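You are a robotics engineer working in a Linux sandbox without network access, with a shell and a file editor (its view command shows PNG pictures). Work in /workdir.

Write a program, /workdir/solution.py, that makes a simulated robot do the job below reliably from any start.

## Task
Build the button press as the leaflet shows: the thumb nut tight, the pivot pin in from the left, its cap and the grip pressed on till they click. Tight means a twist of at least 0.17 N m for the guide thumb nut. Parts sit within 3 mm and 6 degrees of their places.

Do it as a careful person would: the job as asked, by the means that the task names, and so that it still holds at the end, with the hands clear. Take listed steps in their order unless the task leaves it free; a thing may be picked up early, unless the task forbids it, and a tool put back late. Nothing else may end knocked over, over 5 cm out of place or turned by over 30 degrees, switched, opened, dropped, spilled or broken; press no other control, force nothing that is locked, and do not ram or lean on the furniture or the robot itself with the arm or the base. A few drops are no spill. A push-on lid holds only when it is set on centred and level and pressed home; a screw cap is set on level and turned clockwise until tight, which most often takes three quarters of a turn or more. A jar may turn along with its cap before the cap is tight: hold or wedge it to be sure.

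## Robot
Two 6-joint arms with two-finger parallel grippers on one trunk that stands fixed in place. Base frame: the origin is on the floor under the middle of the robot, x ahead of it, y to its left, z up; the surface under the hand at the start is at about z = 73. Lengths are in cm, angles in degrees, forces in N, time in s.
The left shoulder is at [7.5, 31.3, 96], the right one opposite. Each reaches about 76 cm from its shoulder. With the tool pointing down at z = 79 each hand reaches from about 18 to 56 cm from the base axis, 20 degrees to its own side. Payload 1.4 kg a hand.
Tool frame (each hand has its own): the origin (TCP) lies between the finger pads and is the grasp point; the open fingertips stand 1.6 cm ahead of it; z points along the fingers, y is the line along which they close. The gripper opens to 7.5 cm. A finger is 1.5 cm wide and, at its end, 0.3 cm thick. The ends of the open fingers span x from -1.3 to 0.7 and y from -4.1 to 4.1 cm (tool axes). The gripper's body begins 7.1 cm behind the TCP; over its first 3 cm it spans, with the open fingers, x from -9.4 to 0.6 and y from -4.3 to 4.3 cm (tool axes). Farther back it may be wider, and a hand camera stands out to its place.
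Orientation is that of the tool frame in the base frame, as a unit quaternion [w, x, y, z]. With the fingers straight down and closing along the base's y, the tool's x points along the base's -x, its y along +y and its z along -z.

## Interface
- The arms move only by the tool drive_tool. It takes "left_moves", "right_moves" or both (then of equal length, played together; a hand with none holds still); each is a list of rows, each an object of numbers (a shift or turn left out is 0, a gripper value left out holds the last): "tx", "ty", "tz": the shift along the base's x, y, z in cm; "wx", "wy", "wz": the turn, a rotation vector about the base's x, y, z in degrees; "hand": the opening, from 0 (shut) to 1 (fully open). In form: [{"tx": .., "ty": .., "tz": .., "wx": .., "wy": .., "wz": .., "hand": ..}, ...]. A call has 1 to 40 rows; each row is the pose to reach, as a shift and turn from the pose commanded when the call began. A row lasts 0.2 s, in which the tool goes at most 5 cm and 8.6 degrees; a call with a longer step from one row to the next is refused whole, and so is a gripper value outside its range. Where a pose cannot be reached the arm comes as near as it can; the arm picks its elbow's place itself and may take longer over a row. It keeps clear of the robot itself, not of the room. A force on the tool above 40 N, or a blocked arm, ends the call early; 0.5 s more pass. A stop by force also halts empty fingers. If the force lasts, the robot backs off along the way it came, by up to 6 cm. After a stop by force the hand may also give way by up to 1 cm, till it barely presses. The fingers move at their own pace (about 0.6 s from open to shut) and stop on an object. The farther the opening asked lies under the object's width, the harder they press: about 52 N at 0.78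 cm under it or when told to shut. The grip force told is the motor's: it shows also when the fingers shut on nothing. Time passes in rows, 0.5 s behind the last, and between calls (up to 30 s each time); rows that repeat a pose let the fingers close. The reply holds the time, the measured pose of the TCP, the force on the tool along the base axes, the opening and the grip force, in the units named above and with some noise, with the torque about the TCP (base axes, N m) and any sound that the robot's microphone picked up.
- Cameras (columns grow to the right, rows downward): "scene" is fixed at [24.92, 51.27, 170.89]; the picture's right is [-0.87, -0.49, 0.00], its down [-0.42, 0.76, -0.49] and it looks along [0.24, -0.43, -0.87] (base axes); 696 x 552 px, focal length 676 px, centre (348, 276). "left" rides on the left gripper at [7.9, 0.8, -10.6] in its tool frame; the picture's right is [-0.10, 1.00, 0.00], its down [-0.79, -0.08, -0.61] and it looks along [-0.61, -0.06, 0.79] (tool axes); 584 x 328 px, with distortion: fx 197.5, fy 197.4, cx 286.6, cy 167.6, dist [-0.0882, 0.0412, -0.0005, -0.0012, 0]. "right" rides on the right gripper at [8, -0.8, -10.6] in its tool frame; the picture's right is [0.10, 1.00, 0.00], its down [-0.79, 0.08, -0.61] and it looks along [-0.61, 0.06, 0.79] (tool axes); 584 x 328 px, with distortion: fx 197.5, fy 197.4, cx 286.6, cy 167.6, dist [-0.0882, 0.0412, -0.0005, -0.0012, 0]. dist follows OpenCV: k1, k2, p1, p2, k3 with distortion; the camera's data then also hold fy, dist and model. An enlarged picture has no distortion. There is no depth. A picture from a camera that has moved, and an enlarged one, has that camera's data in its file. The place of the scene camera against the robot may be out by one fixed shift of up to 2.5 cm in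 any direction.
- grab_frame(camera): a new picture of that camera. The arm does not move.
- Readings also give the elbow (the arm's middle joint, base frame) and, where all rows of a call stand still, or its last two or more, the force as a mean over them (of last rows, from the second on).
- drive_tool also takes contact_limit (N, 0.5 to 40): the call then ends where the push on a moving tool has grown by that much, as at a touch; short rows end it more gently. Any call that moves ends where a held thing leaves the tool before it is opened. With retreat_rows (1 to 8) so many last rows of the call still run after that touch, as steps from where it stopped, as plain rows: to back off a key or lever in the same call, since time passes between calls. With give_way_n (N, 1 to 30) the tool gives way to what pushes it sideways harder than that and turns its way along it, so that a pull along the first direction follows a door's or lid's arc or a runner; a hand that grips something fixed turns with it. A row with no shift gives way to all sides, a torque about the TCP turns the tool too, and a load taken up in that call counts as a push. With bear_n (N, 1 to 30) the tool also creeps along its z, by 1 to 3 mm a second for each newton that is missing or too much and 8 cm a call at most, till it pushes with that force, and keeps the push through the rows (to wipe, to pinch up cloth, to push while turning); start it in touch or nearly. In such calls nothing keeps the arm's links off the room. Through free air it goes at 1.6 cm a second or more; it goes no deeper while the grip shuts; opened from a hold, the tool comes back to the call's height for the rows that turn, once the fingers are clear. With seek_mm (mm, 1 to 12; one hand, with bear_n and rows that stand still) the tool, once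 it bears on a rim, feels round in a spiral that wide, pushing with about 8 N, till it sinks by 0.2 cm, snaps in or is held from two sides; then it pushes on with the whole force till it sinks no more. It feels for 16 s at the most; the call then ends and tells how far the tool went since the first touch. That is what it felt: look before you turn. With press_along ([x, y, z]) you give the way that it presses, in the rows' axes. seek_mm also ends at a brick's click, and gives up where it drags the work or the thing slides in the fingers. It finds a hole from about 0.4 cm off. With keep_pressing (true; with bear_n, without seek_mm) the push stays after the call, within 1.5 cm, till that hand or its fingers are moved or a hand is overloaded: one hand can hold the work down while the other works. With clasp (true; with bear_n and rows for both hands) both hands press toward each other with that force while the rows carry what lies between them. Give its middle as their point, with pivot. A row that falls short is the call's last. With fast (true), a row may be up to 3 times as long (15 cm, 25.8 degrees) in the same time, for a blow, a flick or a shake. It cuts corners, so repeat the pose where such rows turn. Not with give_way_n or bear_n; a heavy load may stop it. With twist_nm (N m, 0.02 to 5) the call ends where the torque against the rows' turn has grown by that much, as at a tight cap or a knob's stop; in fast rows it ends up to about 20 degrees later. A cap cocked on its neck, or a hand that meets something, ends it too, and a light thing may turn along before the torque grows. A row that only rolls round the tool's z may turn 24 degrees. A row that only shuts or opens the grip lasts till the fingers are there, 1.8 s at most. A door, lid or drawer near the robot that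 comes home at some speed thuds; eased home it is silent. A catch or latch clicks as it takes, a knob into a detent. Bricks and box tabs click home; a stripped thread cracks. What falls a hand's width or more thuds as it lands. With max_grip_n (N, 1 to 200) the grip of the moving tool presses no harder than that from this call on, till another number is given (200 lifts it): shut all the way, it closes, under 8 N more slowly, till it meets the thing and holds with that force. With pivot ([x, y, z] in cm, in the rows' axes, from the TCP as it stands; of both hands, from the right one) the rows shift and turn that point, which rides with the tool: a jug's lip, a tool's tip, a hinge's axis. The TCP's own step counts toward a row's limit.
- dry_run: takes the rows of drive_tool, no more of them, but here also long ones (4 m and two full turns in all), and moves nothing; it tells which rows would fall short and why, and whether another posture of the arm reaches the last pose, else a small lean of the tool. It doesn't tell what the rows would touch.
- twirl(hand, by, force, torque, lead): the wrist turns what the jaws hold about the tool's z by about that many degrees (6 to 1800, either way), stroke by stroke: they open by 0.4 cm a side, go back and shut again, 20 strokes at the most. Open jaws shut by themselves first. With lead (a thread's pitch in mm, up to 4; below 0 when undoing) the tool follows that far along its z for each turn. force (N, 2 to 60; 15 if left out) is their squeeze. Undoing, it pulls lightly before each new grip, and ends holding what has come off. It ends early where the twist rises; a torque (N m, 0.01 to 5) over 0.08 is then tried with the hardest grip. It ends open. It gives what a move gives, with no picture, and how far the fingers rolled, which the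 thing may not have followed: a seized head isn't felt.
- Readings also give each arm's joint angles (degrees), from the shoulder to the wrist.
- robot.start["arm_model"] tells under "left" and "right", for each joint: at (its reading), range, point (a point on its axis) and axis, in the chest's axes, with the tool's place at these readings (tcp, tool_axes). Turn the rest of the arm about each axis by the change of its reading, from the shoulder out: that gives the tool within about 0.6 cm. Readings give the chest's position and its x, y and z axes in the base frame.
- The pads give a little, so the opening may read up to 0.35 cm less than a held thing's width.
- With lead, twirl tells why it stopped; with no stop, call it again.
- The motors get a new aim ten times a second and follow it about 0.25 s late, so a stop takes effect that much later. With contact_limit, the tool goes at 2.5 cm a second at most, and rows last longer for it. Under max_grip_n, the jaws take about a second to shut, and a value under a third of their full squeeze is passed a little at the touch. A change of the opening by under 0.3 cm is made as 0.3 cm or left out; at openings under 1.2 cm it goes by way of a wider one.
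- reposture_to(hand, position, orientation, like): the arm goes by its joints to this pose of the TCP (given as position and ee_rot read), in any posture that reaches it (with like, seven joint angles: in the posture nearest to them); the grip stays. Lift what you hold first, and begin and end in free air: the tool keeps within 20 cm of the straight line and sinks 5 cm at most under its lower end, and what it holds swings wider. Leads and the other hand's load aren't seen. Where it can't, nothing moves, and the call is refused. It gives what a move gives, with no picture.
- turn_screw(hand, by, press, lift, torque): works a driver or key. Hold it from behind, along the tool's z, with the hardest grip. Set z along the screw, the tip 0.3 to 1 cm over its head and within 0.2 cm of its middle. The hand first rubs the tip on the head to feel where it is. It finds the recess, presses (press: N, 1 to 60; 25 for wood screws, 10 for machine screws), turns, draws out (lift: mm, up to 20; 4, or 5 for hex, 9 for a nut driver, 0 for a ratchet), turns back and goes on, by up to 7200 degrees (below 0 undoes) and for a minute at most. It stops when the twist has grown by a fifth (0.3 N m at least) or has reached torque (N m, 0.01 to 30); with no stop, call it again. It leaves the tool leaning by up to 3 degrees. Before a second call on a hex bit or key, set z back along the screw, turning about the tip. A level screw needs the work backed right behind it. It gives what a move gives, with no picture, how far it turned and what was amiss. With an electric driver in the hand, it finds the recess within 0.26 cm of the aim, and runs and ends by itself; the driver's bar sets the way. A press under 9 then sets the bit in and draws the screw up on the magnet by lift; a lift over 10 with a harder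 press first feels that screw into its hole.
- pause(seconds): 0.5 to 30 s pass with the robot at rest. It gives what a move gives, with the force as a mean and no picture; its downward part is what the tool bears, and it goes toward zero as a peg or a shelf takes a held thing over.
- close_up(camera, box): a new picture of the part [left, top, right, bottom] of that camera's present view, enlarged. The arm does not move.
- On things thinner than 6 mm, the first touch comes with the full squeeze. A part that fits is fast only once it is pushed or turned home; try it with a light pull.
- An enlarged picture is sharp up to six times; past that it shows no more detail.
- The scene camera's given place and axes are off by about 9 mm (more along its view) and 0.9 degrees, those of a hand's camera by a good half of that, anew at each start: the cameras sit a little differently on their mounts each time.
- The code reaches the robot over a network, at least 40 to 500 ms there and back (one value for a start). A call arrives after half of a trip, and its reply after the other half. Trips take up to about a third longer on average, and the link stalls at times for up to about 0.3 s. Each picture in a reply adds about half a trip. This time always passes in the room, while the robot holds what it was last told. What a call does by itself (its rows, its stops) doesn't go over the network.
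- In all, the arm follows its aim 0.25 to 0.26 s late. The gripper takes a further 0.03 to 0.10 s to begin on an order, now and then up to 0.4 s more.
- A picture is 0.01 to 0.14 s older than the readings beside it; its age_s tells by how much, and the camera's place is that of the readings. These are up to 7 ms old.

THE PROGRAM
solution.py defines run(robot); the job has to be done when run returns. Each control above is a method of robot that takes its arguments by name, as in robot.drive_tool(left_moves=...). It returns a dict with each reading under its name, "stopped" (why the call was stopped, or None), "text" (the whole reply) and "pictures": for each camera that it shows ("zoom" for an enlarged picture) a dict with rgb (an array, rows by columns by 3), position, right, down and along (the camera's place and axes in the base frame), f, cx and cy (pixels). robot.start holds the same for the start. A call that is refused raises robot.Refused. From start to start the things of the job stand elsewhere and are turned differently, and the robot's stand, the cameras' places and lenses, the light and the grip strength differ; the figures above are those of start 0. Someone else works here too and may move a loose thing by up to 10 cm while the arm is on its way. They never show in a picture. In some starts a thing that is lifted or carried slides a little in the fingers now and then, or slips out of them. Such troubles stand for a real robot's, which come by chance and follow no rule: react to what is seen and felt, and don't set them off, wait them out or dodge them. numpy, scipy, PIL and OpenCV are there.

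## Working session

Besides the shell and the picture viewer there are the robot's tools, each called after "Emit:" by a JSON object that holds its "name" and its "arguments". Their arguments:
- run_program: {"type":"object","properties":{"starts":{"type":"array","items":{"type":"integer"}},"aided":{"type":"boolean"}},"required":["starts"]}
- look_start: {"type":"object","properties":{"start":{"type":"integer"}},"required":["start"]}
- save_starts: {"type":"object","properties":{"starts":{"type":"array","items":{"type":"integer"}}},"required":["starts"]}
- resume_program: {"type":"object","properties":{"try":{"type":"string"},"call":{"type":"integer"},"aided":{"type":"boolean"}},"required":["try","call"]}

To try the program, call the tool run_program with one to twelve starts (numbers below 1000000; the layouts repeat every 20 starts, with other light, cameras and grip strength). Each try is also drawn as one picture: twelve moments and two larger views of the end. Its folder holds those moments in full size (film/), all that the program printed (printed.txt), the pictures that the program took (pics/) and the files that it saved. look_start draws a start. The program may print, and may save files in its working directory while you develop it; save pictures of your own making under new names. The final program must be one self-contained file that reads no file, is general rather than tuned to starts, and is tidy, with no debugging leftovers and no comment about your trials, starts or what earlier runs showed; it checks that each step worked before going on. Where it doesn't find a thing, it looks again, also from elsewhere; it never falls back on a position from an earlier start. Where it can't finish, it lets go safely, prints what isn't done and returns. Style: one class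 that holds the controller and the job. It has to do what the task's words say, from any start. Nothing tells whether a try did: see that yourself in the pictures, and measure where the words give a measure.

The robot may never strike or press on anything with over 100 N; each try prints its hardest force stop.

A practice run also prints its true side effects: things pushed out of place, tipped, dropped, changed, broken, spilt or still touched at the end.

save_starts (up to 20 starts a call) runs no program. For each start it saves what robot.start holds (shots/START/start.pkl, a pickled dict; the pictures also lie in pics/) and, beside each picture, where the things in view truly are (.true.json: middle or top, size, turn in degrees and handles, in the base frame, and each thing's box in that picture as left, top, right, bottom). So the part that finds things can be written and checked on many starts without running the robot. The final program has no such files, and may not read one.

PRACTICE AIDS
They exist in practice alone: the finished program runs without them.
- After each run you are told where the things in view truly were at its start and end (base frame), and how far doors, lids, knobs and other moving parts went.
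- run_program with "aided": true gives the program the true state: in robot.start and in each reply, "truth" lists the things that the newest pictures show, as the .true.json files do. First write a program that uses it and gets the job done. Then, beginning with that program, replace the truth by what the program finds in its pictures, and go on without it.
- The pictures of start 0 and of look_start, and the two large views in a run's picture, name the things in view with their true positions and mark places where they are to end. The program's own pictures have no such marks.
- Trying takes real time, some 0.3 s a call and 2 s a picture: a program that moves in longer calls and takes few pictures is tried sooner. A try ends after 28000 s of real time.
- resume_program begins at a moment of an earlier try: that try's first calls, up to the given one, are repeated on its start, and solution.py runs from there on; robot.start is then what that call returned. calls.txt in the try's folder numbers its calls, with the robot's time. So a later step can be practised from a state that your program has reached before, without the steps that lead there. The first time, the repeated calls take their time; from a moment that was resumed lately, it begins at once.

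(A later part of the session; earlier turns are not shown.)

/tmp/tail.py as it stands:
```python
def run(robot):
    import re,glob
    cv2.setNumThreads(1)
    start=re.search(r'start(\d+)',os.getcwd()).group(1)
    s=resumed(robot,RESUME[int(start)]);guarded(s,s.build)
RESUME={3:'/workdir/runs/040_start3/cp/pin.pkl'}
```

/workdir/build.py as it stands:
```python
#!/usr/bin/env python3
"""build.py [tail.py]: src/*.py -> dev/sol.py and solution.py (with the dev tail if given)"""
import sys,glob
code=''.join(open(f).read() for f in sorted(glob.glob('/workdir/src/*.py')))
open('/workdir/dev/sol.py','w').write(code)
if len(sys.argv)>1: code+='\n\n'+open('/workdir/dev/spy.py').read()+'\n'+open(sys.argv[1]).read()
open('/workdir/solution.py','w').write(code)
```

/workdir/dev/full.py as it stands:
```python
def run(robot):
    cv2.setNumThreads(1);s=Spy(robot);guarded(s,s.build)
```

```bash
cd /workdir; python build.py dev/full.py; cat src/d_core.py | head -330
```

```text
# ---------------------------------------------------------------- the controller and the job

# What the pictures teach, in blocks of six numbers: each arm's joint offsets, backlash, passing play,
# camera mount and the place of its load, then the places of the scene camera, the frame and the part in focus.
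BLOCKS = {name: slice(6 * i, 6 * i + 6) for i, name in enumerate(
    [f'{hand} {kind}' for hand in SIDE for kind in ('joints', 'backlash', 'play', 'mount', 'load')] + ['scene', 'frame', 'focus'])}
PLAY = .13
LOOSE = trust_of(1.5, 1.5, 1.5, 4, 4, 4)


class PressBuilder:
    def __init__(self, robot):
        self.robot = robot
        self.state = np.zeros(6 * len(BLOCKS))
        arm = [1, 1, 1, 2.5, 2.5, 3] + [.1] * 6 + [PLAY] * 6 + [.4, .4, .4, .5, .5, .5] + [0] * 6
        self.spread = np.diag(np.array(arm * 2 + [1.5, 1.5, 2, 1, 1, 1] + [5, 5, .2, .1, .1, 10] + [0] * 6) ** 2)
        self.read, self.gap, self.grip, self.heard = {}, {}, {}, ''
        self.flank = {hand: np.zeros(6) for hand in SIDE}
        self.note(robot.start)
        self.aim = {hand: forward(hand, q) for hand, q in self.read.items()}
        self.lag = {hand: np.array([[-.45, -.9, -.6, -.5, -.55, -.3], [.45, .7, .5, .6, .55, .3]]) for hand in SIDE}
        self.lens = robot.start['pictures']
        self.mounts = {hand: inverse(self.aim[hand]) @ self.told_camera(self.lens[hand]) for hand in SIDE}
        self.white = {name: np.median(lens['rgb'], (0, 1)) for name, lens in self.lens.items()}
        self.frame_anchor, self.front = None, 0.
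        self.loose, self.last_seen = {}, {}
        self.seated, self.tried, self.fast, self.faint = {}, set(), set(), set()
        self.held, self.focus = {}, None
        self.fixtures, self.unsure, self.refuted = [], [], []
        self.random = np.random.default_rng(0)

    # ------------------------------------------------------------ readings and estimates

    def note(self, reply):
        """Takes in the readings of a reply."""
        self.heard += ''.join(line for line in reply.get('text', '').splitlines() if line.startswith('heard'))
        for hand in SIDE:
            if hand + '_position' in reply:
                R = Rotation.from_quat(np.roll(reply[hand + '_ee_rot'], -1)).as_matrix()
                self.note_pose(hand, pose(R, reply[hand + '_position']))
                self.gap[hand], self.grip[hand] = reply[hand + '_finger_gap'], reply[hand + '_gripper_force']
        return reply

    def note_pose(self, hand, T):
        q = joints_for(hand, T)[0]
        kept = np.exp(-np.maximum(np.abs(q - self.read.get(hand, q)) - .08, 0) / 3)
        play = BLOCKS[hand + ' play']
        self.state[play] *= kept
        self.spread[play] *= kept[:, None]
        self.spread[:, play] *= kept
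        self.spread[play, play] += np.diag(PLAY ** 2 * (1 - kept ** 2))
        self.read[hand] = q

    @staticmethod
    def told_camera(picture):
        axes = np.array([picture['right'], picture['down'], picture['along']]).T
        return pose(Rotation.from_matrix(axes).as_matrix(), picture['position'])

    def note_flanks(self, hand):
        """Works out on which side of its backlash each joint's torque holds it."""
        q = self.read[hand]
        lead = joints_for(hand, self.aim[hand])[0] - q - self.lag[hand].mean(0)
        torque = STIFFNESS * np.radians(lead + give(hand, q, (-3.8, 0, -10), 7.5 * Z)) + [0, 5, 4, 0, 0, 0]
        self.flank[hand] = np.tanh(torque / .25)

    def offsets(self, hand):
        return self.state[BLOCKS[hand + ' joints']]

    def joints(self, hand, state=None):
        """The true joint angles."""
        state = self.state if state is None else state
        offsets, backlash, play = (state[..., BLOCKS[f'{hand} {kind}']] for kind in ('joints', 'backlash', 'play'))
        return self.read[hand] + offsets + play - (.2 + backlash) * self.flank[hand]

    def lead(self, hand):
        """By how much each joint's aim leads it."""
        return joints_for(hand, self.aim[hand])[0] + self.offsets(hand) - self.joints(hand)

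    def tool(self, hand):
        return forward(hand, self.joints(hand))

    def mount(self, hand, state=None):
        return nudge(self.mounts[hand], (self.state if state is None else state)[..., BLOCKS[hand + ' mount']])

    def camera(self, name, state=None):
        state = self.state if state is None else state
        if name == 'scene':
            return nudge(self.told_camera(self.lens[name]), state[..., BLOCKS[name]])
        return forward(name, self.joints(name, state)) @ self.mount(name, state)

    def frame(self, state=None):
        return nudge(self.frame_anchor, (self.state if state is None else state)[..., BLOCKS['frame']])

    def level(self):
        """The table's height."""
        return TABLE if self.frame_anchor is None else self.frame()[2, 3]

    def unsettle_frame(self, cm, degrees, guess=None):
        """Allows for the frame having slid or turned on the table."""
        block = BLOCKS['frame']
        if guess is not None:
            slid = between(self.frame(), guess)
            self.frame_anchor = self.frame() @ pose(turn(2, slid[5]), [slid[0], slid[1], 0])
            self.state[block] = 0
        self.spread[block, block] += np.diag([cm, cm, 0, 0, 0, degrees]) ** 2

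    def work(self, state=None):
        """The frame's pose, shifted as far as the part in focus is off its seat."""
        state = self.state if state is None else state
        seat = PARTS[self.focus].seat if self.focus else np.eye(4)
        return nudge(self.frame(state) @ seat, state[..., BLOCKS['focus']]) @ inverse(seat)

    def focus_on(self, name):
        """Has the pictures correct the place of that seated part from now on, or of none."""
        self.focus, block = name, BLOCKS['focus']
        self.state[block] = self.spread[block] = self.spread[:, block] = 0
        if name:
            self.state[block] = between(PARTS[name].seat, self.seated[name])
            self.unsettle_focus(1)

    def unsettle_focus(self, share):
        if self.focus:
            self.spread[BLOCKS['focus'], BLOCKS['focus']] += np.diag(np.multiply(DRIFT[self.focus], share) ** 2)

    def learn(self, predict, seen, information, floor):
        """Kalman update from a pose seen by a camera; a pose that is too surprising is refused."""
        noise = np.linalg.inv(information + .01 * LOOSE) + floor
        state, steps = self.state.copy(), .01 * np.r_[np.zeros((1, len(self.state))), np.eye(len(self.state))]
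        for _ in range(3):
            errors = between(seen, predict(state + steps))
            J = (errors[1:] - errors[0]).T / .01
            surprise = J @ (state - self.state) - errors[0]
            weight = np.linalg.inv(J @ self.spread @ J.T + noise)
            gain = self.spread @ J.T @ weight
            state = self.state + gain @ surprise
        if surprise @ weight @ surprise > 45:
            return False
        rest = np.eye(len(state)) - gain @ J
        self.state, self.spread = state, rest @ self.spread @ rest.T + gain @ noise @ gain.T
        return True

    def learn_part(self, view, match, place):
        """Kalman update from the match of a small part; place tells its pose for a state."""
        measured = inverse(view['camera']) @ match.pose
        sight = inverse(measured)[:3, 3]
        floor = np.diag([.02, .02, .02, .3, .3, .3]) ** 2
        floor[:3, :3] += np.outer(sight, sight) * .013 ** 2
        floor[3:, 3:] += np.eye(3) - np.outer(unit(sight), unit(sight))
        return self.learn(lambda state: inverse(self.camera(view['name'], state)) @ place(state), measured, match.information, floor)

    def load(self, hand, state=None):
        """The pose of the part in a hand."""
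        state = self.state if state is None else state
        return nudge(self.camera(hand, state) @ self.held[hand][1], state[..., BLOCKS[hand + ' load']])

    def in_hand(self, hand):
        """The held part's pose in tool axes."""
        return inverse(self.tool(hand)) @ self.load(hand)

    def slip(self, hand, cm, degrees):
        """Covariance of a slip of the held part between the fingers."""
        pinch, lever = np.array(PARTS[self.held[hand][0]].hold) + .7 * Z, np.eye(6)
        lever[:3, 3:] = np.radians(np.cross(pinch, np.eye(3))).T
        J = lever @ np.kron(np.eye(2), self.in_hand(hand)[:3, :3].T) * [cm, .25 * cm, cm, .35 * degrees, degrees, .35 * degrees]
        return J @ J.T

    def unsettle_load(self, hand, cm, degrees):
        block = BLOCKS[hand + ' load']
        self.spread[block, block] += self.slip(hand, cm, degrees)

    def note_load(self, hand, name, T):
        """Starts the estimate of a part that the fingers have closed on at T."""
        block, P = BLOCKS[hand + ' load'], inverse(self.tool(hand)) @ T
        self.held[hand] = name, inverse(self.mount(hand)) @ shift(-apply(P, PARTS[name].hold) * Y) @ P
        self.state[block] = self.spread[block] = self.spread[:, block] = 0
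        self.unsettle_load(hand, .2, 1.5)

    def place_of(self, name):
        """Where a part is now."""
        for hand, (held, _) in self.held.items():
            if held == name:
                return self.load(hand)
        return self.frame() @ self.seated[name] if name in self.seated else self.loose[name]

    # ------------------------------------------------------------ pictures

    def look(self, name, point=None, radius=0.):
        """A view of that camera, enlarged so that it shows about radius cm around the point."""
        lens = self.lens[name]
        size = np.array(lens['rgb'].shape[1::-1])
        middle = half = size / 2
        if point is not None:
            seen = apply(inverse(self.camera(name)), point)
            seen[2] = max(seen[2], 3.)
            ray = seen[:2] / seen[2]
            k1, k2 = lens.get('dist', (0, 0))[:2]
            squared = min(ray @ ray, 2.)
            half = size / 2 * np.clip(2 * lens['f'] * radius / seen[2] / size[1], 1 / 6, 1)
            middle = [lens['cx'], lens['cy']] + lens['f'] * ray * (1 + k1 * squared + k2 * squared ** 2)
            middle = np.clip(middle, half, size - half)
        box = [int(round(edge)) for edge in np.r_[middle - half, middle + half]]
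        picture = self.note(self.robot.close_up(camera=name, box=box))['pictures']['zoom']
        if name in SIDE:
            self.note_pose(name, self.told_camera(picture) @ inverse(self.mounts[name]))
        view = dict(make_view(picture, self.camera(name)), name=name)
        if point is None:
            table = WORK_AREA[in_view(view, WORK_AREA)]
            if len(table) > 100:
                self.white[name] = np.median(view['rgb'][tuple(project(view, table).astype(int).T[::-1])], 0)
        return dict(view, white=self.white[name])

    def cover(self, camera, without=()):
        """What may hide things from a camera."""
        hands = [] if 'arms' in without else SIDE
        shapes = [moved(self.tool(hand), finger_shape(self.gap[hand])) for hand in hands]
        shapes += [shadow_of(self.arm_boxes(hand)[1:]) for hand in hands if hand != camera]
        known = [*self.seated, *self.loose, *(name for name, _ in self.held.values())]
        shapes += [moved(self.place_of(name), PARTS[name].shape) for name in known if name not in without]
        if 'frame' not in without and self.frame_anchor is not None:
            shapes.append(moved(self.frame(), FRAME_SHAPE))
        return join(*shapes)

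    def covered(self, view, *without):
        return dict(view, camera=self.camera(view['name']), cover=self.cover(view['name'], without))

    def see_frame(self, view, reach=0.):
        """Corrects the estimates from the frame's edges in a view; reach is how far off they may be."""
        name, T, view = view['name'], self.frame(), self.covered(view, 'frame')
        match = fit(FRAME_SHAPE, T, view, LOOSE, (7, 4, 2, 1))
        if reach or match.score < .4:
            eye = view['camera']
            rolled = [eye @ pose(turn(2, a)) @ inverse(eye) @ T for a in (0, -2.5, 2.5, -5, 5)]
            found = search(FRAME_SHAPE, rolled, view, max(reach, 1.2), LOOSE, (0, 3, 14), cell=3, tries=5)
            match = max(match, found, key=lambda m: m.score)
        if match.score < .36 or match.count < 60:
            return False
        measured = inverse(view['camera']) @ match.pose
        for _ in range(2):
            if self.learn(lambda state: inverse(self.camera(name, state)) @ self.frame(state), measured,
                          match.information, np.diag([.01, .01, .01, .03, .03, .03]) ** 2):
                return True
            if match.score < .45:
                break
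            self.unsettle_frame(.7, 3)
        return False

    def see_focus(self, camera, point, radius, reach=.5):
        """Corrects the place of the part in focus; tells whether it is there, or None if the camera can't see its place."""
        name = self.focus
        part, view = PARTS[name], self.covered(self.look(camera, point, radius), name)
        guesses = self.work() @ part.seat @ pose(turn(2, [0, -1.5, 1.5, -3, 3] if name == 'lever' else [0]))
        if len(outline(part.shape, guesses[0], view)) < 40:
            return None
        match = search(part.shape, guesses, view, reach, trust_of(*DRIFT[name]), part.hold, tries=4 + len(guesses))
        seen = match.score > .36 and match.count > 25 and self.learn_part(view, match, lambda state: self.work(state) @ part.seat)
        self.seated[name] = nudge(part.seat, self.state[BLOCKS['focus']])
        return seen

    def see_fingers(self, hand):
        """Corrects the hand camera's mount from a view of the fingers."""
        view = self.look(hand, apply(self.tool(hand), (0, 0, -.5)), 3.6)
        guesses = [shift(view['camera'][:3, 2] * depth) @ self.tool(hand) for depth in (0, -.6, .6)]
        match = search(finger_edges(self.gap[hand]), guesses, view, 1.2, trust_of(.5, .5, .5, .6, .6, .6), (0, 0, 0), cell=4)
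        return match.score > .6 and self.learn(lambda state: inverse(self.mount(hand, state)), inverse(view['camera']) @ match.pose,
                                                match.information, np.diag([.03, .02, .03, .15, .15, .15]) ** 2)

    # ------------------------------------------------------------ free room

    def arm_boxes(self, hand, q=None):
        q = self.joints(hand) if q is None else q
        T, shoulder, elbow, cuff, wrist = chain(hand, q)
        side, wide = SIDE[hand], self.gap[hand] / 2
        boxes = [box_of((-2.5, .7), (-wide - .8, wide + .8), (-1.4, 1.6)), box_of((-6, .7), (-wide - 2, wide + 2), (-4, -1.4)),
                 box_of((-9.4, .7), (-max(4.3, wide + 3.3), max(4.3, wide + 3.3)), (-10.1, -4)), post(3.4, (-21, -10), -4.4),
                 box_of((7.3, 10.1), (.8 * side - 1.4, .8 * side + 1.4), (-13.1, -10.3)), box_of((-1, 8), (-1, 1), (-13, -11.8))]
        motor = arm_balls(hand, q)[-1]
        return boxes_at(T, boxes) + [bar(shoulder, elbow, 4.3), bar(elbow, cuff, 4.3), bar(cuff, wrist, 3.6), bar(wrist, motor, 3.3)]

    def obstacles(self, hand, without=()):
        """Boxes around all that this hand must not touch."""
        boxes = [box_of((0, 120), (-120, 120), (50, self.level())), *TRUNK, *self.fixtures]
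        if 'frame' not in without and self.frame_anchor is not None:
            boxes += boxes_at(self.frame(), FRAME_BOXES)
        if 'arm' not in without:
            boxes += self.arm_boxes(OTHER[hand])
        for name in [*self.seated, *self.loose]:
            if name not in without:
                boxes += boxes_at(self.place_of(name), PARTS[name].boxes)
        return boxes

    def unknown(self):
        """The room that things not yet found may take."""
        return [box_of((0, 120), (-120, 120), (50, self.level() + TALLEST))] if self.missing() else []

    def load_balls(self, hand):
        """Balls along the part that a hand holds."""
        if hand not in self.held:
            return np.zeros((0, 5))
        rows = []
        for box in boxes_at(self.in_hand(hand), PARTS[self.held[hand][0]].boxes):
            radius = box.half.min()
            spans = [np.linspace(radius - half, half - radius, 1 + int(2 * half / max(radius, 1)) * (half > radius)) for half in box.half]
            rows += [(*p, radius, .3) for p in apply(box.pose, np.stack(np.meshgrid(*spans), -1).reshape(-1, 3))]
        return np.array(rows)

    def room(self, hand, q, gap, boxes, loaded=False):
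        """Spare room at joint angles: as a share of what is ample for close work, and in cm."""
        balls = hand_balls(hand, gap)
        if loaded:
            balls = np.r_[balls, self.load_balls(hand)]
        links = arm_balls(hand, q)
        points = apply(forward(hand, q), balls[:, :3])
        spare = distance(np.concatenate([points, links], -2), boxes) - np.r_[balls[:, 3], [LINK_RADIUS] * links.shape[-2]]
        share = (spare / np.r_[balls[:, 4], [1.5] * links.shape[-2]]).min(-1)
        camera = points[..., len(hand_balls(hand, gap)) - 1, None, :]
        own = np.linalg.norm(links[..., :6, :] - camera, axis=-1).min(-1) - 6
        return np.minimum(share, own), np.minimum(spare.min(-1), 3 * own)

    def spare_angle(self, hand, q):
        q = q - self.offsets(hand)
        return np.minimum(np.minimum(q - LOWEST, HIGHEST - q).min(-1), (q[..., 2] - ELBOW_BEND - 18) / 2)

    def reach(self, hand, T):
        """Joint angles for true tool poses, and the degrees that are spare."""
        q, spare = joints_for(hand, T)
        return q, np.where(spare < -10, spare, self.spare_angle(hand, q))

    def way_out(self, hand, q, gap, boxes):
        """A short straight way from close work to free air."""
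        T = forward(hand, q)
```

```bash
cd /workdir; sed -n '331,700p' src/d_core.py
```

```text
        share, cm = self.room(hand, q, gap, boxes, True)
        if cm > 2:
            return q[None]
        back = -T[:3, 2]
        flat = unit(back * [1, 1, 0])
        ways = unit([back, Z, back + Z, flat + .3 * Z, flat, back + .6 * T[:3, 0], back - .6 * T[:3, 0], -X + .3 * Z, -X + Z])
        qs, spare = self.reach(hand, shift(ways[:, None] * np.arange(15)[:, None]) @ T)
        shares, cms = self.room(hand, qs, gap, boxes, True)
        good = np.minimum.accumulate(np.minimum(spare - min(1, spare[0, 0]), shares - min(.1, share - .2)), 1) >= 0
        worth = np.where(good, np.minimum(cms, 2.2) + np.minimum.accumulate(np.minimum(shares, 1), 1) - .03 * np.arange(15), -99)
        way, steps = np.unravel_index(worth.argmax(), worth.shape)
        return qs[way, :steps + 1]

    def route(self, hand, start, goal, gap, boxes):
        """Corners of a way through free air between two postures, found by trees that grow from both ends."""
        ends = np.array([start, goal])
        worlds = [(world, self.room(hand, ends, gap, world, True)[1]) for world in (boxes, self.unknown()) if world]
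        margin = 3.

        def advance(a, b):
            """The farthest posture on the straight way from a to b up to which there is room."""
            qs = np.linspace(a, b, 3 + int(np.abs((b - a) * SWEEP).sum() / 3.5))
            for first in range(1, len(qs), 12):
                part = qs[first:first + 12]
                gain = margin ** 2 / 120 * np.abs(part[:, None] - ends).max(2) - .25
                free = np.all([self.room(hand, part, gap, world, True)[1] > np.minimum(margin, (at_ends + gain).min(1))
                               for world, at_ends in worlds], 0)
                if not free.all():
                    return qs[max(first + free.argmin() - 2, 0)]
            return b

        def straightened(way):
            for last in range(len(way) - 1, 0, -1):
                if last == 1 or advance(way[0], way[last]) is way[last]:
                    return way[:1] + straightened(way[last:])
            return way

        if advance(start, goal) is goal:
            return [start, goal]
        trees = [[start]], [[goal]]
        for attempt in range(700):
            margin, width = max(3 - attempt / 200, 1.2), min(12 + attempt / 4, 45)
            via = start + self.random.random() * (goal - start) + width * (self.random.normal(size=6) - [0, .5, 0, 0, 0, 0])
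            via, ways = np.clip(via, np.maximum(LOWEST + 5, [-100, -90, 36, -90, -90, -120]), np.minimum(HIGHEST - 5, [100] + [180] * 5)), []
            for tree in trees[::(-1) ** attempt]:
                way = min(tree, key=lambda way: np.sum(((way[-1] - via) * SWEEP) ** 2))
                reached = advance(way[-1], via)
                if reached is not via and np.abs(reached - way[-1]).max() < 2:
                    break
                tree.append(way + [reached])
                ways.append(tree[-1])
                via = reached
            if len(ways) == 2 and ways[0][-1] is ways[1][-1]:
                out, back = ways[::(-1) ** attempt]
                way = straightened(out + back[-2::-1])
                way = [q for a, b in zip(way, way[1:]) for q in np.linspace(a, b, 4)[:3]] + [goal]
                return straightened(straightened(way[::-1])[::-1])
        raise Trouble(f'no free way for the {hand} hand')

    # ------------------------------------------------------------ motion

    def drive(self, aims, gaps=None, **options):
        """Plays aims (for each hand, poses as the motors read them) and gaps as rows; tells whether all were played."""
        count = len(next(iter(aims.values())))
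        paths, sources = {hand: [] for hand in aims}, []
        for i in range(count):
            steps = {hand: (paths[hand][-1] if i else self.aim[hand], aims[hand][i]) for hand in aims}
            sizes = np.array([np.linalg.norm(between(*step).reshape(2, 3), axis=1) for step in steps.values()])
            sources += [i] * (1 + int((sizes / [4.8, 8.3]).max()))
            for hand, step in steps.items():
                paths[hand] += list(blend(*step, sources.count(i)))
        for first in range(0, len(sources), 40):
            moves, chunk = {}, slice(first, first + 40)
            for hand, path in paths.items():
                rows, origin = np.array(path[chunk]), self.aim[hand]
                values = np.c_[rows[:, :3, 3] - origin[:3, 3], rotvec(rows[:, :3, :3] @ origin[:3, :3].T)]
                if gaps and hand in gaps:
                    values = np.c_[values, np.clip(np.broadcast_to(gaps[hand], count)[sources[chunk]] / FULL_GAP, 0, 1)]
                moves[hand + '_moves'] = [dict(zip(('tx', 'ty', 'tz', 'wx', 'wy', 'wz', 'hand'), row)) for row in values.tolist()]
            reply = self.note(self.robot.drive_tool(**moves, **options))
            short = 'out of reach' in reply['text']
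            for hand, path in paths.items():
                self.aim[hand] = forward(hand, self.read[hand]) if reply['stopped'] or short else path[chunk][-1]
                if short:
                    self.aim_here(hand, reply)
                self.note_flanks(hand)
            if reply['stopped'] or short:
                return False
        return True

    def aim_here(self, hand, reply):
        """Makes the pose that a reply tells of the commanded one."""
        try:
            self.note(self.robot.reposture_to(hand=hand, position=reply[hand + '_position'], orientation=reply[hand + '_ee_rot'],
                                              like=reply[hand + '_joint angles']))
        except self.robot.Refused:
            self.aim[hand] = forward(hand, self.read[hand] + self.lag[hand].mean(0))

    def aims_for(self, hand, qs):
        """Joint aims that lead the joints through qs by as much as their friction holds them back."""
        at = self.joints(hand) - self.offsets(hand)
        aim = at + self.lag[hand].mean(0)
        aims, ways = [], np.zeros(6)
        for q in qs - self.offsets(hand):
            going = np.abs(q - at) > .06
            ways = np.where(going, np.sign(q - at), ways)
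            at = np.where(going, q, at)
            aim = np.where(going, at + np.where(ways > 0, self.lag[hand][1], self.lag[hand][0]), aim)
            aims.append(np.clip(aim, LOWEST, HIGHEST))
        return np.array(aims), ways

    def follow(self, hand, qs, gap=None, free=True, **options):
        """Goes through joint angles, a row each; in free air it learns how far the joints lag."""
        before = self.joints(hand)
        aims, ways = self.aims_for(hand, qs)
        done = self.drive({hand: forward(hand, aims)}, None if gap is None else {hand: gap}, **options)
        if done and free:
            lag, lead = self.lag[hand], self.lead(hand)
            for j in np.flatnonzero(ways):
                edge = int(ways[j] > 0)
                stuck = abs(self.joints(hand)[j] - before[j]) < .12 and len(qs) < 3
                change = np.clip(lead[j] - lag[edge, j], -.6, .6)
                lag[:, j] += change * np.where(np.arange(2) == edge, .5, 0 if stuck else .2)
                lag[1 - edge, j] = lag[edge, j] - ways[j] * np.clip(lag[1, j] - lag[0, j], .3, 3)
            np.clip(lag, -2.5, 2.5, lag)
        return done

    @staticmethod
    def paced(hand, corners, speed=1.):
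        """Rows along a way through joint angles, starting and ending gently."""
        dense = np.vstack([np.linspace(a, b, 30) for a, b in zip(corners, corners[1:])])
        T = forward(hand, dense)
        steps = between(T[:-1], T[1:]).reshape(-1, 2, 3)
        length = np.r_[0, np.cumsum((np.linalg.norm(steps, axis=2) / [4.4, 7.6]).max(1) + 1e-9)] / speed
        count = int(np.ceil(length[-1] + 1.2))
        pace = np.minimum(np.minimum(np.arange(count) + 1, count - np.arange(count)) * .4, 1)
        marks = np.cumsum(pace) / pace.sum() * length[-1]
        return np.array([np.interp(marks, length, column) for column in dense.T]).T

    def travel(self, hand, goal, gap=None, without=()):
        """Goes to a posture around all obstacles, and sets the fingers' gap on the way."""
        boxes = self.obstacles(hand, without)
        for _ in range(3):
            out = self.way_out(hand, self.joints(hand), self.gap[hand], boxes)
            into = self.way_out(hand, goal, self.gap[hand] if gap is None else gap, boxes)[::-1]
            corners = self.route(hand, out[-1], into[0], max(self.gap[hand], gap or 0), boxes)
            first = self.paced(hand, out, .4) if len(out) > 1 else out[:0]
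            rest = np.vstack([self.paced(hand, corners)] + ([self.paced(hand, into, .3)] if len(into) > 1 else []))
            if gap is None or not len(first):
                done = self.follow(hand, np.r_[first, rest], gap)
            else:
                done = self.follow(hand, first) and self.follow(hand, rest, gap)
            if done:
                return
            self.check_load(hand)
        raise Trouble(f'the {hand} hand was stopped on its way')

    def check_load(self, hand):
        if hand in self.held and self.gap[hand] < PARTS[self.held[hand][0]].width - .7:
            name = self.held[hand][0]
            self.forget(name)
            raise Lost(f'the {name} slipped out of the {hand} hand')

    def slide(self, hand, T, step=.8, gap=None, free=True, **options):
        """Moves the tool straight to a pose."""
        here = self.tool(hand)
        size = np.linalg.norm(between(here, T).reshape(2, 3), axis=1) / [step, 4 * step]
        return self.follow(hand, joints_for(hand, blend(here, T, 1 + int(size.max())))[0], gap, free, **options)

    def correct(self, hand, T, point, axis=None, within=.06, force=None):
        """One small step that takes a point of the tool to where the pose T has it; False if it is there already.

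        Joints stick below a fifth of a degree, so only those with more to do are moved."""
        weight = np.diag([1 / within] * 3 + [1 / .9] * 3)
        if axis is not None:
            weight[:3, :3] -= .6 * np.outer(axis, axis) / within
        q, here = self.joints(hand), self.tool(hand)
        error = weight @ np.r_[apply(T, point) - apply(here, point), rotvec(T[:3, :3] @ here[:3, :3].T)]
        J, choices = weight @ jacobian(hand, q, point), []
        for pattern in range(1, 64):
            used = (pattern >> np.arange(6)) & 1 > 0
            step = np.zeros(6)
            step[used] = np.linalg.lstsq(J[:, used], error, rcond=1e-3)[0]
            if np.abs(step[used]).min() > .17:
                choices.append((np.sum((error - J @ step) ** 2) + .13 ** 2 * np.sum(J[:, used] ** 2), step))
        if not choices or np.linalg.norm(error.reshape(2, 3), axis=1).max() < 1:
            return False
        q = q + min(choices, key=lambda choice: choice[0])[1]
        if force is None:
            self.follow(hand, q[None])
        else:
            self.push(hand, forward(hand, q), point, [force])
        return True

    def settle(self, hand, T, point=(0, 0, 0), axis=None, within=.06, tries=4):
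        """Corrects the tool till a point of it is where the pose T has it; along axis it may be further off."""
        for _ in range(tries):
            if not self.correct(hand, T, point, axis, within):
                break

    def push(self, hand, T, point, forces, torque=(0, 0, 0), **options):
        """Aims at the tool poses T while a point of the tool pushes with the forces, a row each."""
        return self.drive({hand: self.pushing(hand, T, point, forces, torque)}, **options)

    def pushing(self, hand, T, point, forces, torque=(0, 0, 0)):
        qs = np.broadcast_to(joints_for(hand, T)[0], (len(forces), 6))
        leads = [give(hand, q, point, *load) for q, *load in zip(qs, forces, np.broadcast_to(torque, (len(qs), 3)))]
        return forward(hand, np.clip(self.aims_for(hand, qs)[0] + leads, LOWEST, HIGHEST))

    def trace(self, hand, T, P, keys):
        """Moves the pose P, which rides with the tool, by keys of: rows, shift and turn from T, and force, in the axes of T."""
        keys = np.array([np.r_[0, between(T, self.tool(hand) @ P), 0, 0, 0], *keys], float)
        marks = np.cumsum(keys[:, 0])
        rows = np.array([np.interp(np.arange(1, marks[-1] + 1), marks, column) for column in keys.T[1:]]).T
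        self.push(hand, nudge(T, rows[:, :6]) @ inverse(P), P[:3, 3], rows[:, 6:] @ T[:3, :3].T)

    def set_gap(self, hand, gap, **options):
        self.drive({hand: self.aim[hand][None]}, {hand: gap}, **options)

    def gripping(self, hand):
        return self.gap[hand] > .5 and self.grip[hand] > 5

    def park(self, hand):
        """Folds an arm away to its side."""
        folded = np.array([75. * SIDE[hand], -65, 142, 20, 0, 0])
        if np.abs(self.joints(hand) - folded).max() > 8:
            self.travel(hand, folded)

    # ------------------------------------------------------------ viewpoints

    def viewpoints(self, hand, point, distances, count=400, without=()):
        """Postures in free air from which the hand's camera looks at a point."""
        draw = self.random.uniform
        R = tool_axes(heading(point - arm_base(hand)) + draw(-70, 70, count), draw(-5, 75, count), draw(-90, 90, count))
        eye = (pose(R) @ self.mount(hand))[:, :3]
        sight = unit(eye[..., 2] - .25 * eye[..., 1])
        q, spare = self.reach(hand, pose(R, point - sight * draw(*distances, (count, 1)) - eye[..., 3]))
        q = q[spare > 5]
        return q[self.room(hand, q, self.gap[hand], self.obstacles(hand, without) + self.unknown(), True)[1] > 3]

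    def calibrate(self, hand, count=5):
        """Learns an arm's errors from views of its fingers and of the frame."""
        centre = apply(self.frame(), (0, 4, 13))
        choices = self.viewpoints(hand, centre, (23, 32), 900)
        choices = choices[forward(hand, choices)[:, 2, 3] > TABLE + 19]
        taken, good, mounted = [], 0, False
        while good < count:
            if len(taken) > 2 * count or not len(choices):
                raise Trouble(f'the {hand} camera does not see the frame')
            near = np.abs(choices - self.joints(hand)).max(1)
            novel = np.min([np.linalg.norm((choices - q) * [2, 1, 1, 1, 1.3, .8], axis=1) for q in taken], 0) if taken else 0
            taken.append(choices[np.argmax(novel - .5 * near)])
            self.travel(hand, taken[-1], 5.)
            mounted = mounted or self.see_fingers(hand)
            good += self.see_frame(self.look(hand, centre, 13), 4. if good < 2 else 0.)

    def watch(self, hand, point, marks, anew):
        """Puts the free hand where its camera sees a point and some marks near it across this hand's line of sight."""
        helper = OTHER[hand]
        solids, line = self.cover(helper, [self.held[hand][0], self.focus])['solids'], point - self.camera(hand)[:3, 3]
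        last = point - self.camera(helper)[:3, 3]

        def worth(q):
            eye = (forward(helper, q) @ self.mount(helper))[:3, 3]
            seen = 1 - hidden(marks, eye, solids).mean() - .5 * (anew and angle(point - eye, last) < 25)
            return 3 * seen + np.sin(np.radians(angle(point - eye, line))) - np.linalg.norm(point - eye) / 30

        here = apply(inverse(self.camera(helper)), point)
        if np.abs(here[:2] / here[2] + [0, .3]).max() < .4 and here[2] > 0 and worth(self.joints(helper)) > 2.9:
            return
        choices = self.viewpoints(helper, point, (16, 27), 700)
        choices = choices[self.room(helper, choices, self.gap[helper], self.arm_boxes(hand), True)[1] > 4][:60]
        for q in sorted(choices, key=lambda q: np.abs(q - self.joints(helper)).max() / 300 - worth(q))[:1]:
            self.travel(helper, q, 6.)
```

```bash
cd /workdir; cat src/f_parts.py | head -230
```

```text
    # ------------------------------------------------------------ planning grasps

    def costs(self, hand, name, T, grasps, seating, slack=0.):
        """For each grasp: the cost of taking the part at T or of leaving it there; infinite where it can't be done."""
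        part = PARTS[name]
        if seating:
            rises = [T @ shift(0, 0, RELEASE.get(name, 0.)), T @ shift(0, 0, part.depth + .5)]
        else:
            rises = [T, shift(0, 0, LIFT.get(name, 1.5)) @ T]
        tools = np.array([rises[0] @ grasps, rises[1] @ grasps, rises[0] @ grasps @ shift(0, 0, -2 if seating else -4)])
        q, spare = self.reach(hand, tools)
        spare = spare.min(0) + 3 * slack
        cost = np.where(spare > (3 if seating else 5), 2 * np.clip(1 - spare / 16, 0, 1) ** 2 + np.abs(q[0, ..., 4]) / 300, np.inf)
        if not seating:
            cost[np.abs(tools[0, ..., 2, 1]) > .1 + slack] = np.inf
        boxes = self.obstacles(hand, [name, 'arm'])
        for stage, gap in enumerate(part.width + np.array([1, 0, 1] if seating else [2, 0, 2])):
            left = np.isfinite(cost)
            if left.any():
                share = self.room(hand, q[stage][left], gap, boxes)[0]
                cost[left] += np.where(share > -slack, 1.5 * (1 - np.minimum(share, 1)) ** 2, np.inf)
        return cost

    def options(self, hand, name, T, seating=False, kinds=slice(None)):
        """The least cost of each kind of grasp at T, and the grasp that has it."""
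        grasps = GRASPS[name][kinds]
        cost = self.costs(hand, name, T, grasps, seating)
        best = np.arange(len(grasps)), cost.argmin(1)
        return cost[best], grasps[best]

    @staticmethod
    def liking(name):
        """What each kind of grasp costs by itself; the grip must not hide the rod from the hand's own camera."""
        tilts = np.repeat(TILTS, len(GRASPS[name]) // len(TILTS))
        if name == 'grip':
            return np.clip((48 - np.abs(tilts - 37)) / 5, 0, 6)
        return np.abs(tilts - TILT.get(name, 25)) / 60

    def seating_costs(self, hand, name):
        return self.options(hand, name, self.frame() @ PARTS[name].seat, True)[0] + self.liking(name)

    def spots(self, name, keep_off=(), any_way=False):
        """Free places on the table where a part may be set down, each as the part's pose, and the room around them."""
        grid = np.array([(x, y, self.level()) for x in range(33, 62, 3) for y in range(-58, 41, 3)], float)
        boxes = self.obstacles('left', [name, 'arm'])[1:] + list(keep_off)
        rests = [pose(turn(2, heading(self.frame()[:3, 0]) + a)) @ rest for rest in RESTS[name][:None if any_way else 1]
                 for a in ([0] if is_round(name, rest) else REST_TURNS.get(name, range(0, 360, 45)))]
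        places = np.array([shift(grid) @ rest for rest in rests]).reshape(-1, 4, 4)
        points = apply(places, corners_of(PARTS[name].boxes))
        free = np.minimum(distance(points, boxes).min(1), 1 + points[..., 0].min(1) - TABLE_FRONT)
        return places[free > 3.5], free[free > 3.5]

    def plan(self, name, hands=SIDE, detour=DETOUR, keep_off=None):
        """The first leg of the best way to a part's seat: hand, grasp, and a place to set it down on the way or None.

        With keep_off, the part is only to be moved to a handy place outside those boxes."""
        takes = {hand: self.options(hand, name, self.loose[name]) for hand in SIDE}
        seats = {hand: self.seating_costs(hand, name) if keep_off is None else self.liking(name) for hand in hands}
        plans = [((takes[hand][0] + seat).min(), hand, takes[hand][1][(takes[hand][0] + seat).argmin()], None)
                 for hand, seat in seats.items() if keep_off is None] + [(np.inf,)]
        least = detour + min(cost.min() for cost, _ in takes.values()) + min(seat.min() for seat in seats.values())
        for any_way in (False, True):
            places, free = self.spots(name, keep_off or (), any_way)
            ranks = self.reach_hints(name, places, takes, seats) - free / 9 + self.random.random(len(free))
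            for tried, place in enumerate(places[np.argsort(ranks)][:40]):
                if min(plan[0] for plan in plans) < least + .7 + .1 * tried:
                    break
                onward = min(self.leg(hand, name, place, seat)[0] for hand, seat in seats.items())
                for hand, (take, grasps) in takes.items() if np.isfinite(onward) else ():
                    cost, kind, grasp = self.leg(hand, name, place, take)
                    plans.append((detour + cost + onward, hand, grasps[kind], place @ grasp @ inverse(grasps[kind])))
            best = min(plans, key=lambda plan: plan[0])
            if np.isfinite(best[0]):
                return best[1:]
        if keep_off is None:
            return self.plan(name, SIDE, 0, ())
        raise Trouble(f'there is no way to take the {name}')

    def leg(self, hand, name, place, other_end):
        """The best grasp at a place on the table, given what each kind of grasp costs at the leg's other end."""
        kinds = np.argsort(other_end)[:10]
        kinds = kinds[np.isfinite(other_end[kinds])]
        if not len(kinds):
            return np.inf, 0, np.eye(4)
        cost, grasps = self.options(hand, name, place, False, kinds)
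        best = (cost + other_end[kinds]).argmin()
        return cost[best] + other_end[kinds[best]], kinds[best], grasps[best]

    def reach_hints(self, name, places, takes, seats):
        """A quick guess, by reach alone, of what a detour by each place costs."""
        total = 0
        for ends in ({hand: take[0] for hand, take in takes.items()}, seats):
            hints = []
            for hand, cost in ends.items():
                kinds = np.argsort(cost)[:6]
                tools = places[:, None, None] @ GRASPS[name][kinds, ::2]
                spare = np.where(np.abs(tools[..., 2, 1]) < .2, self.reach(hand, tools)[1], -99).max(2)
                hints.append((np.minimum(cost[kinds], 50) + np.clip(2 - spare / 10, 0, 9) ** 2).min(1))
            total = total + np.min(hints, 0)
        return total

    # ------------------------------------------------------------ taking a part

    def see_loose(self, name, T, view, reach, rises=(0,)):
        """A loose part's pose as a view shows it within reach of T, or None."""
        middle, upright, view = middle_of(name), is_round(name, T), self.covered(view, name)
        guesses = [shift(0, 0, rise) @ swung(T, middle, a) for a in ((0,) if upright or reach < 1 else (0, -8, 8)) for rise in rises]
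        match = search(PARTS[name].shape, guesses, view, reach, level_trust(T, 1, .01 if upright else 8), middle, True, tries=3 + len(guesses))
        return match.pose if self.worth(name, match, view) > .33 else None

    def see_held(self, hand, camera=None):
        """Corrects the estimates from a view of the held part; tells whether it is seen, or None if it is out of sight."""
        name, camera = self.held[hand][0], camera or hand
        part, T = PARTS[name], self.load(hand)
        ends = apply(T, [(0, 0, 0), np.array(part.hold) + Z])
        view = self.covered(self.look(camera, ends.mean(0), 1.8 + np.linalg.norm(ends[1] - ends[0]) / 2), name)
        shown = len(outline(part.shape, T, view))
        if shown < 35:
            return None
        pinch, closing, best = apply(T, np.array(part.hold) + .7 * Z), self.tool(hand)[:3, 1], None
        for turns, cm, degrees, enough in (([0], .2, 2.5, .3), ([0, -7, 7, -15, 15, -25, 25], .5, 4, .4)):
            trust = np.linalg.inv(self.slip(hand, cm, degrees) + np.diag([.1, .1, .1, .3, .3, .3]) ** 2)
            guesses = pose(rotation(np.outer(turns, closing)), pinch) @ shift(-pinch) @ T
            match = search(part.shape, guesses, view, 2.5 * cm, trust, part.hold, tries=3 + len(turns))
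            if match.count > .6 * shown and match.score > max(enough, best.score + .08 if best else 0):
                best = match
            if match.score > .42:
                break
        for _ in range(2 if best else 0):
            if self.learn_part(view, best, lambda state: self.load(hand, state)):
                return True
            if best.score < .42:
                break
            self.unsettle_load(hand, .5, 10)
        return False

    def clear_of(self, hand, q):
        """Parks the other arm if it is near that posture of this one."""
        if self.room(hand, q, FULL_GAP, self.arm_boxes(OTHER[hand]))[1] < 3.5:
            self.park(OTHER[hand])

    def take(self, hand, name, grasp):
        """Takes a loose part; returns False if it is not where it was thought to be."""
        part, place = PARTS[name], self.loose[name]
        gap = part.width + 2
        q = self.reach(hand, place @ grasp @ shift(0, 0, -4))[0]
        self.clear_of(hand, q)
        self.travel(hand, q, gap)
        for back, reach, rises in ((1.8, 2., (0, -.5, .5)), (0, .6, (0,))):
            view = self.look(hand, apply(place, middle_of(name)), 1.5 + back / 2 + size_of(name) / 2)
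            seen = self.see_loose(name, place, view, reach, rises)
            if seen is None and back:
                self.forget(name)
                return False
            place = place if seen is None else seen
            self.loose[name] = levelled(self.loose[name], place)
            T = place @ grasp
            if self.reach(hand, T)[1] < 0:
                return False
            self.slide(hand, T @ shift(0, 0, -back), 1.)
            self.settle(hand, T @ shift(0, 0, -back), (0, 0, 1), within=.25 if back else .12, tries=3)
        self.set_gap(hand, 0, max_grip_n=SQUEEZE.get(name, 200))
        if not -.45 < self.gap[hand] - part.width < .25:
            self.set_gap(hand, gap)
            return False
        del self.loose[name]
        self.note_load(hand, name, place)
        self.slide(hand, shift(0, 0, LIFT.get(name, 1.5) + .5) @ self.tool(hand), .6, free=False)
        self.check_load(hand)
        self.see_held(hand)
        return True

    def fitting(self, hand, T, seating):
        """The pose T, turned about the part's axis so that it suits the present grasp; None if no turn does."""
        name = self.held[hand][0]
        spins = pose(turn(2, np.arange(-180, 180, 5.) if PARTS[name].spins is None else [0]))
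        cost = self.costs(hand, name, T, spins @ inverse(self.in_hand(hand)), seating, .7)
        return T @ spins[cost.argmin()] if np.isfinite(cost.min()) else None

    def carry(self, hand, T):
        """Takes the held part to a pose in free air."""
        q = self.reach(hand, T @ inverse(self.in_hand(hand)))[0]
        self.clear_of(hand, q)
        self.travel(hand, q)
        self.check_load(hand)
        self.unsettle_load(hand, .06, .7)

    def let_go(self, hand):
        """Takes the load off the arm and opens the fingers; returns where the part is left."""
        name = self.held[hand][0]
        T = self.load(hand)
        self.follow(hand, self.joints(hand)[None], free=False)
        self.set_gap(hand, PARTS[name].width + 1.2)
        del self.held[hand]
        return T

    def set_down(self, hand, place=None, keep_off=()):
        """Sets the held part down at a place on the table, or else at the nearest free one."""
        name = self.held[hand][0]
        places = self.spots(name, keep_off, True)[0]
        near = self.place_of(name) if place is None else place
        laid_out = np.abs(places[:, 2, 2] - RESTS[name][0][2, 2]) < .1
        places = places[np.argsort(np.linalg.norm(places[:, :3, 3] - near[:3, 3], axis=1) - 25 * laid_out)][:300]
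        fits = (self.fitting(hand, T, False) for T in ([] if place is None else [place]) + list(places))
        place = next((T for T in fits if T is not None), None)
        if place is None:
            raise Trouble(f'no place to set the {name} down')
        self.carry(hand, shift(0, 0, 1.5) @ place)
        self.see_held(hand)
        tools = shift(np.outer([1.1, .7, .4, .1, -.1, -.3, -.3, -.3], Z)) @ place @ inverse(self.in_hand(hand))
        self.push(hand, tools, (0, 0, 0), np.outer([0, 0, 0, .5, 1, 1.5, 2, 2], -Z))
        self.loose[name] = levelled(place, self.let_go(hand))
        self.faint.discard(name)
        self.slide(hand, self.tool(hand) @ shift(0, 0, -3), .8)

    def fetch(self, name, hands=SIDE):
        """Gets a part into a hand that can seat it; returns the hand and the seat, turned to suit the grasp."""
        if name in self.seated:
            return self.retake(name, hands)
        detour = DETOUR
        for _ in range(7):
            hand, grasp, place = self.plan(name, hands, detour)
            if not self.take(hand, name, grasp):
                self.survey()
                continue
            seat = self.fitting(hand, self.frame() @ PARTS[name].seat, True) if place is None else None
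            if seat is not None:
                return hand, inverse(self.frame()) @ seat
            self.set_down(hand, place)
            detour *= 2
```

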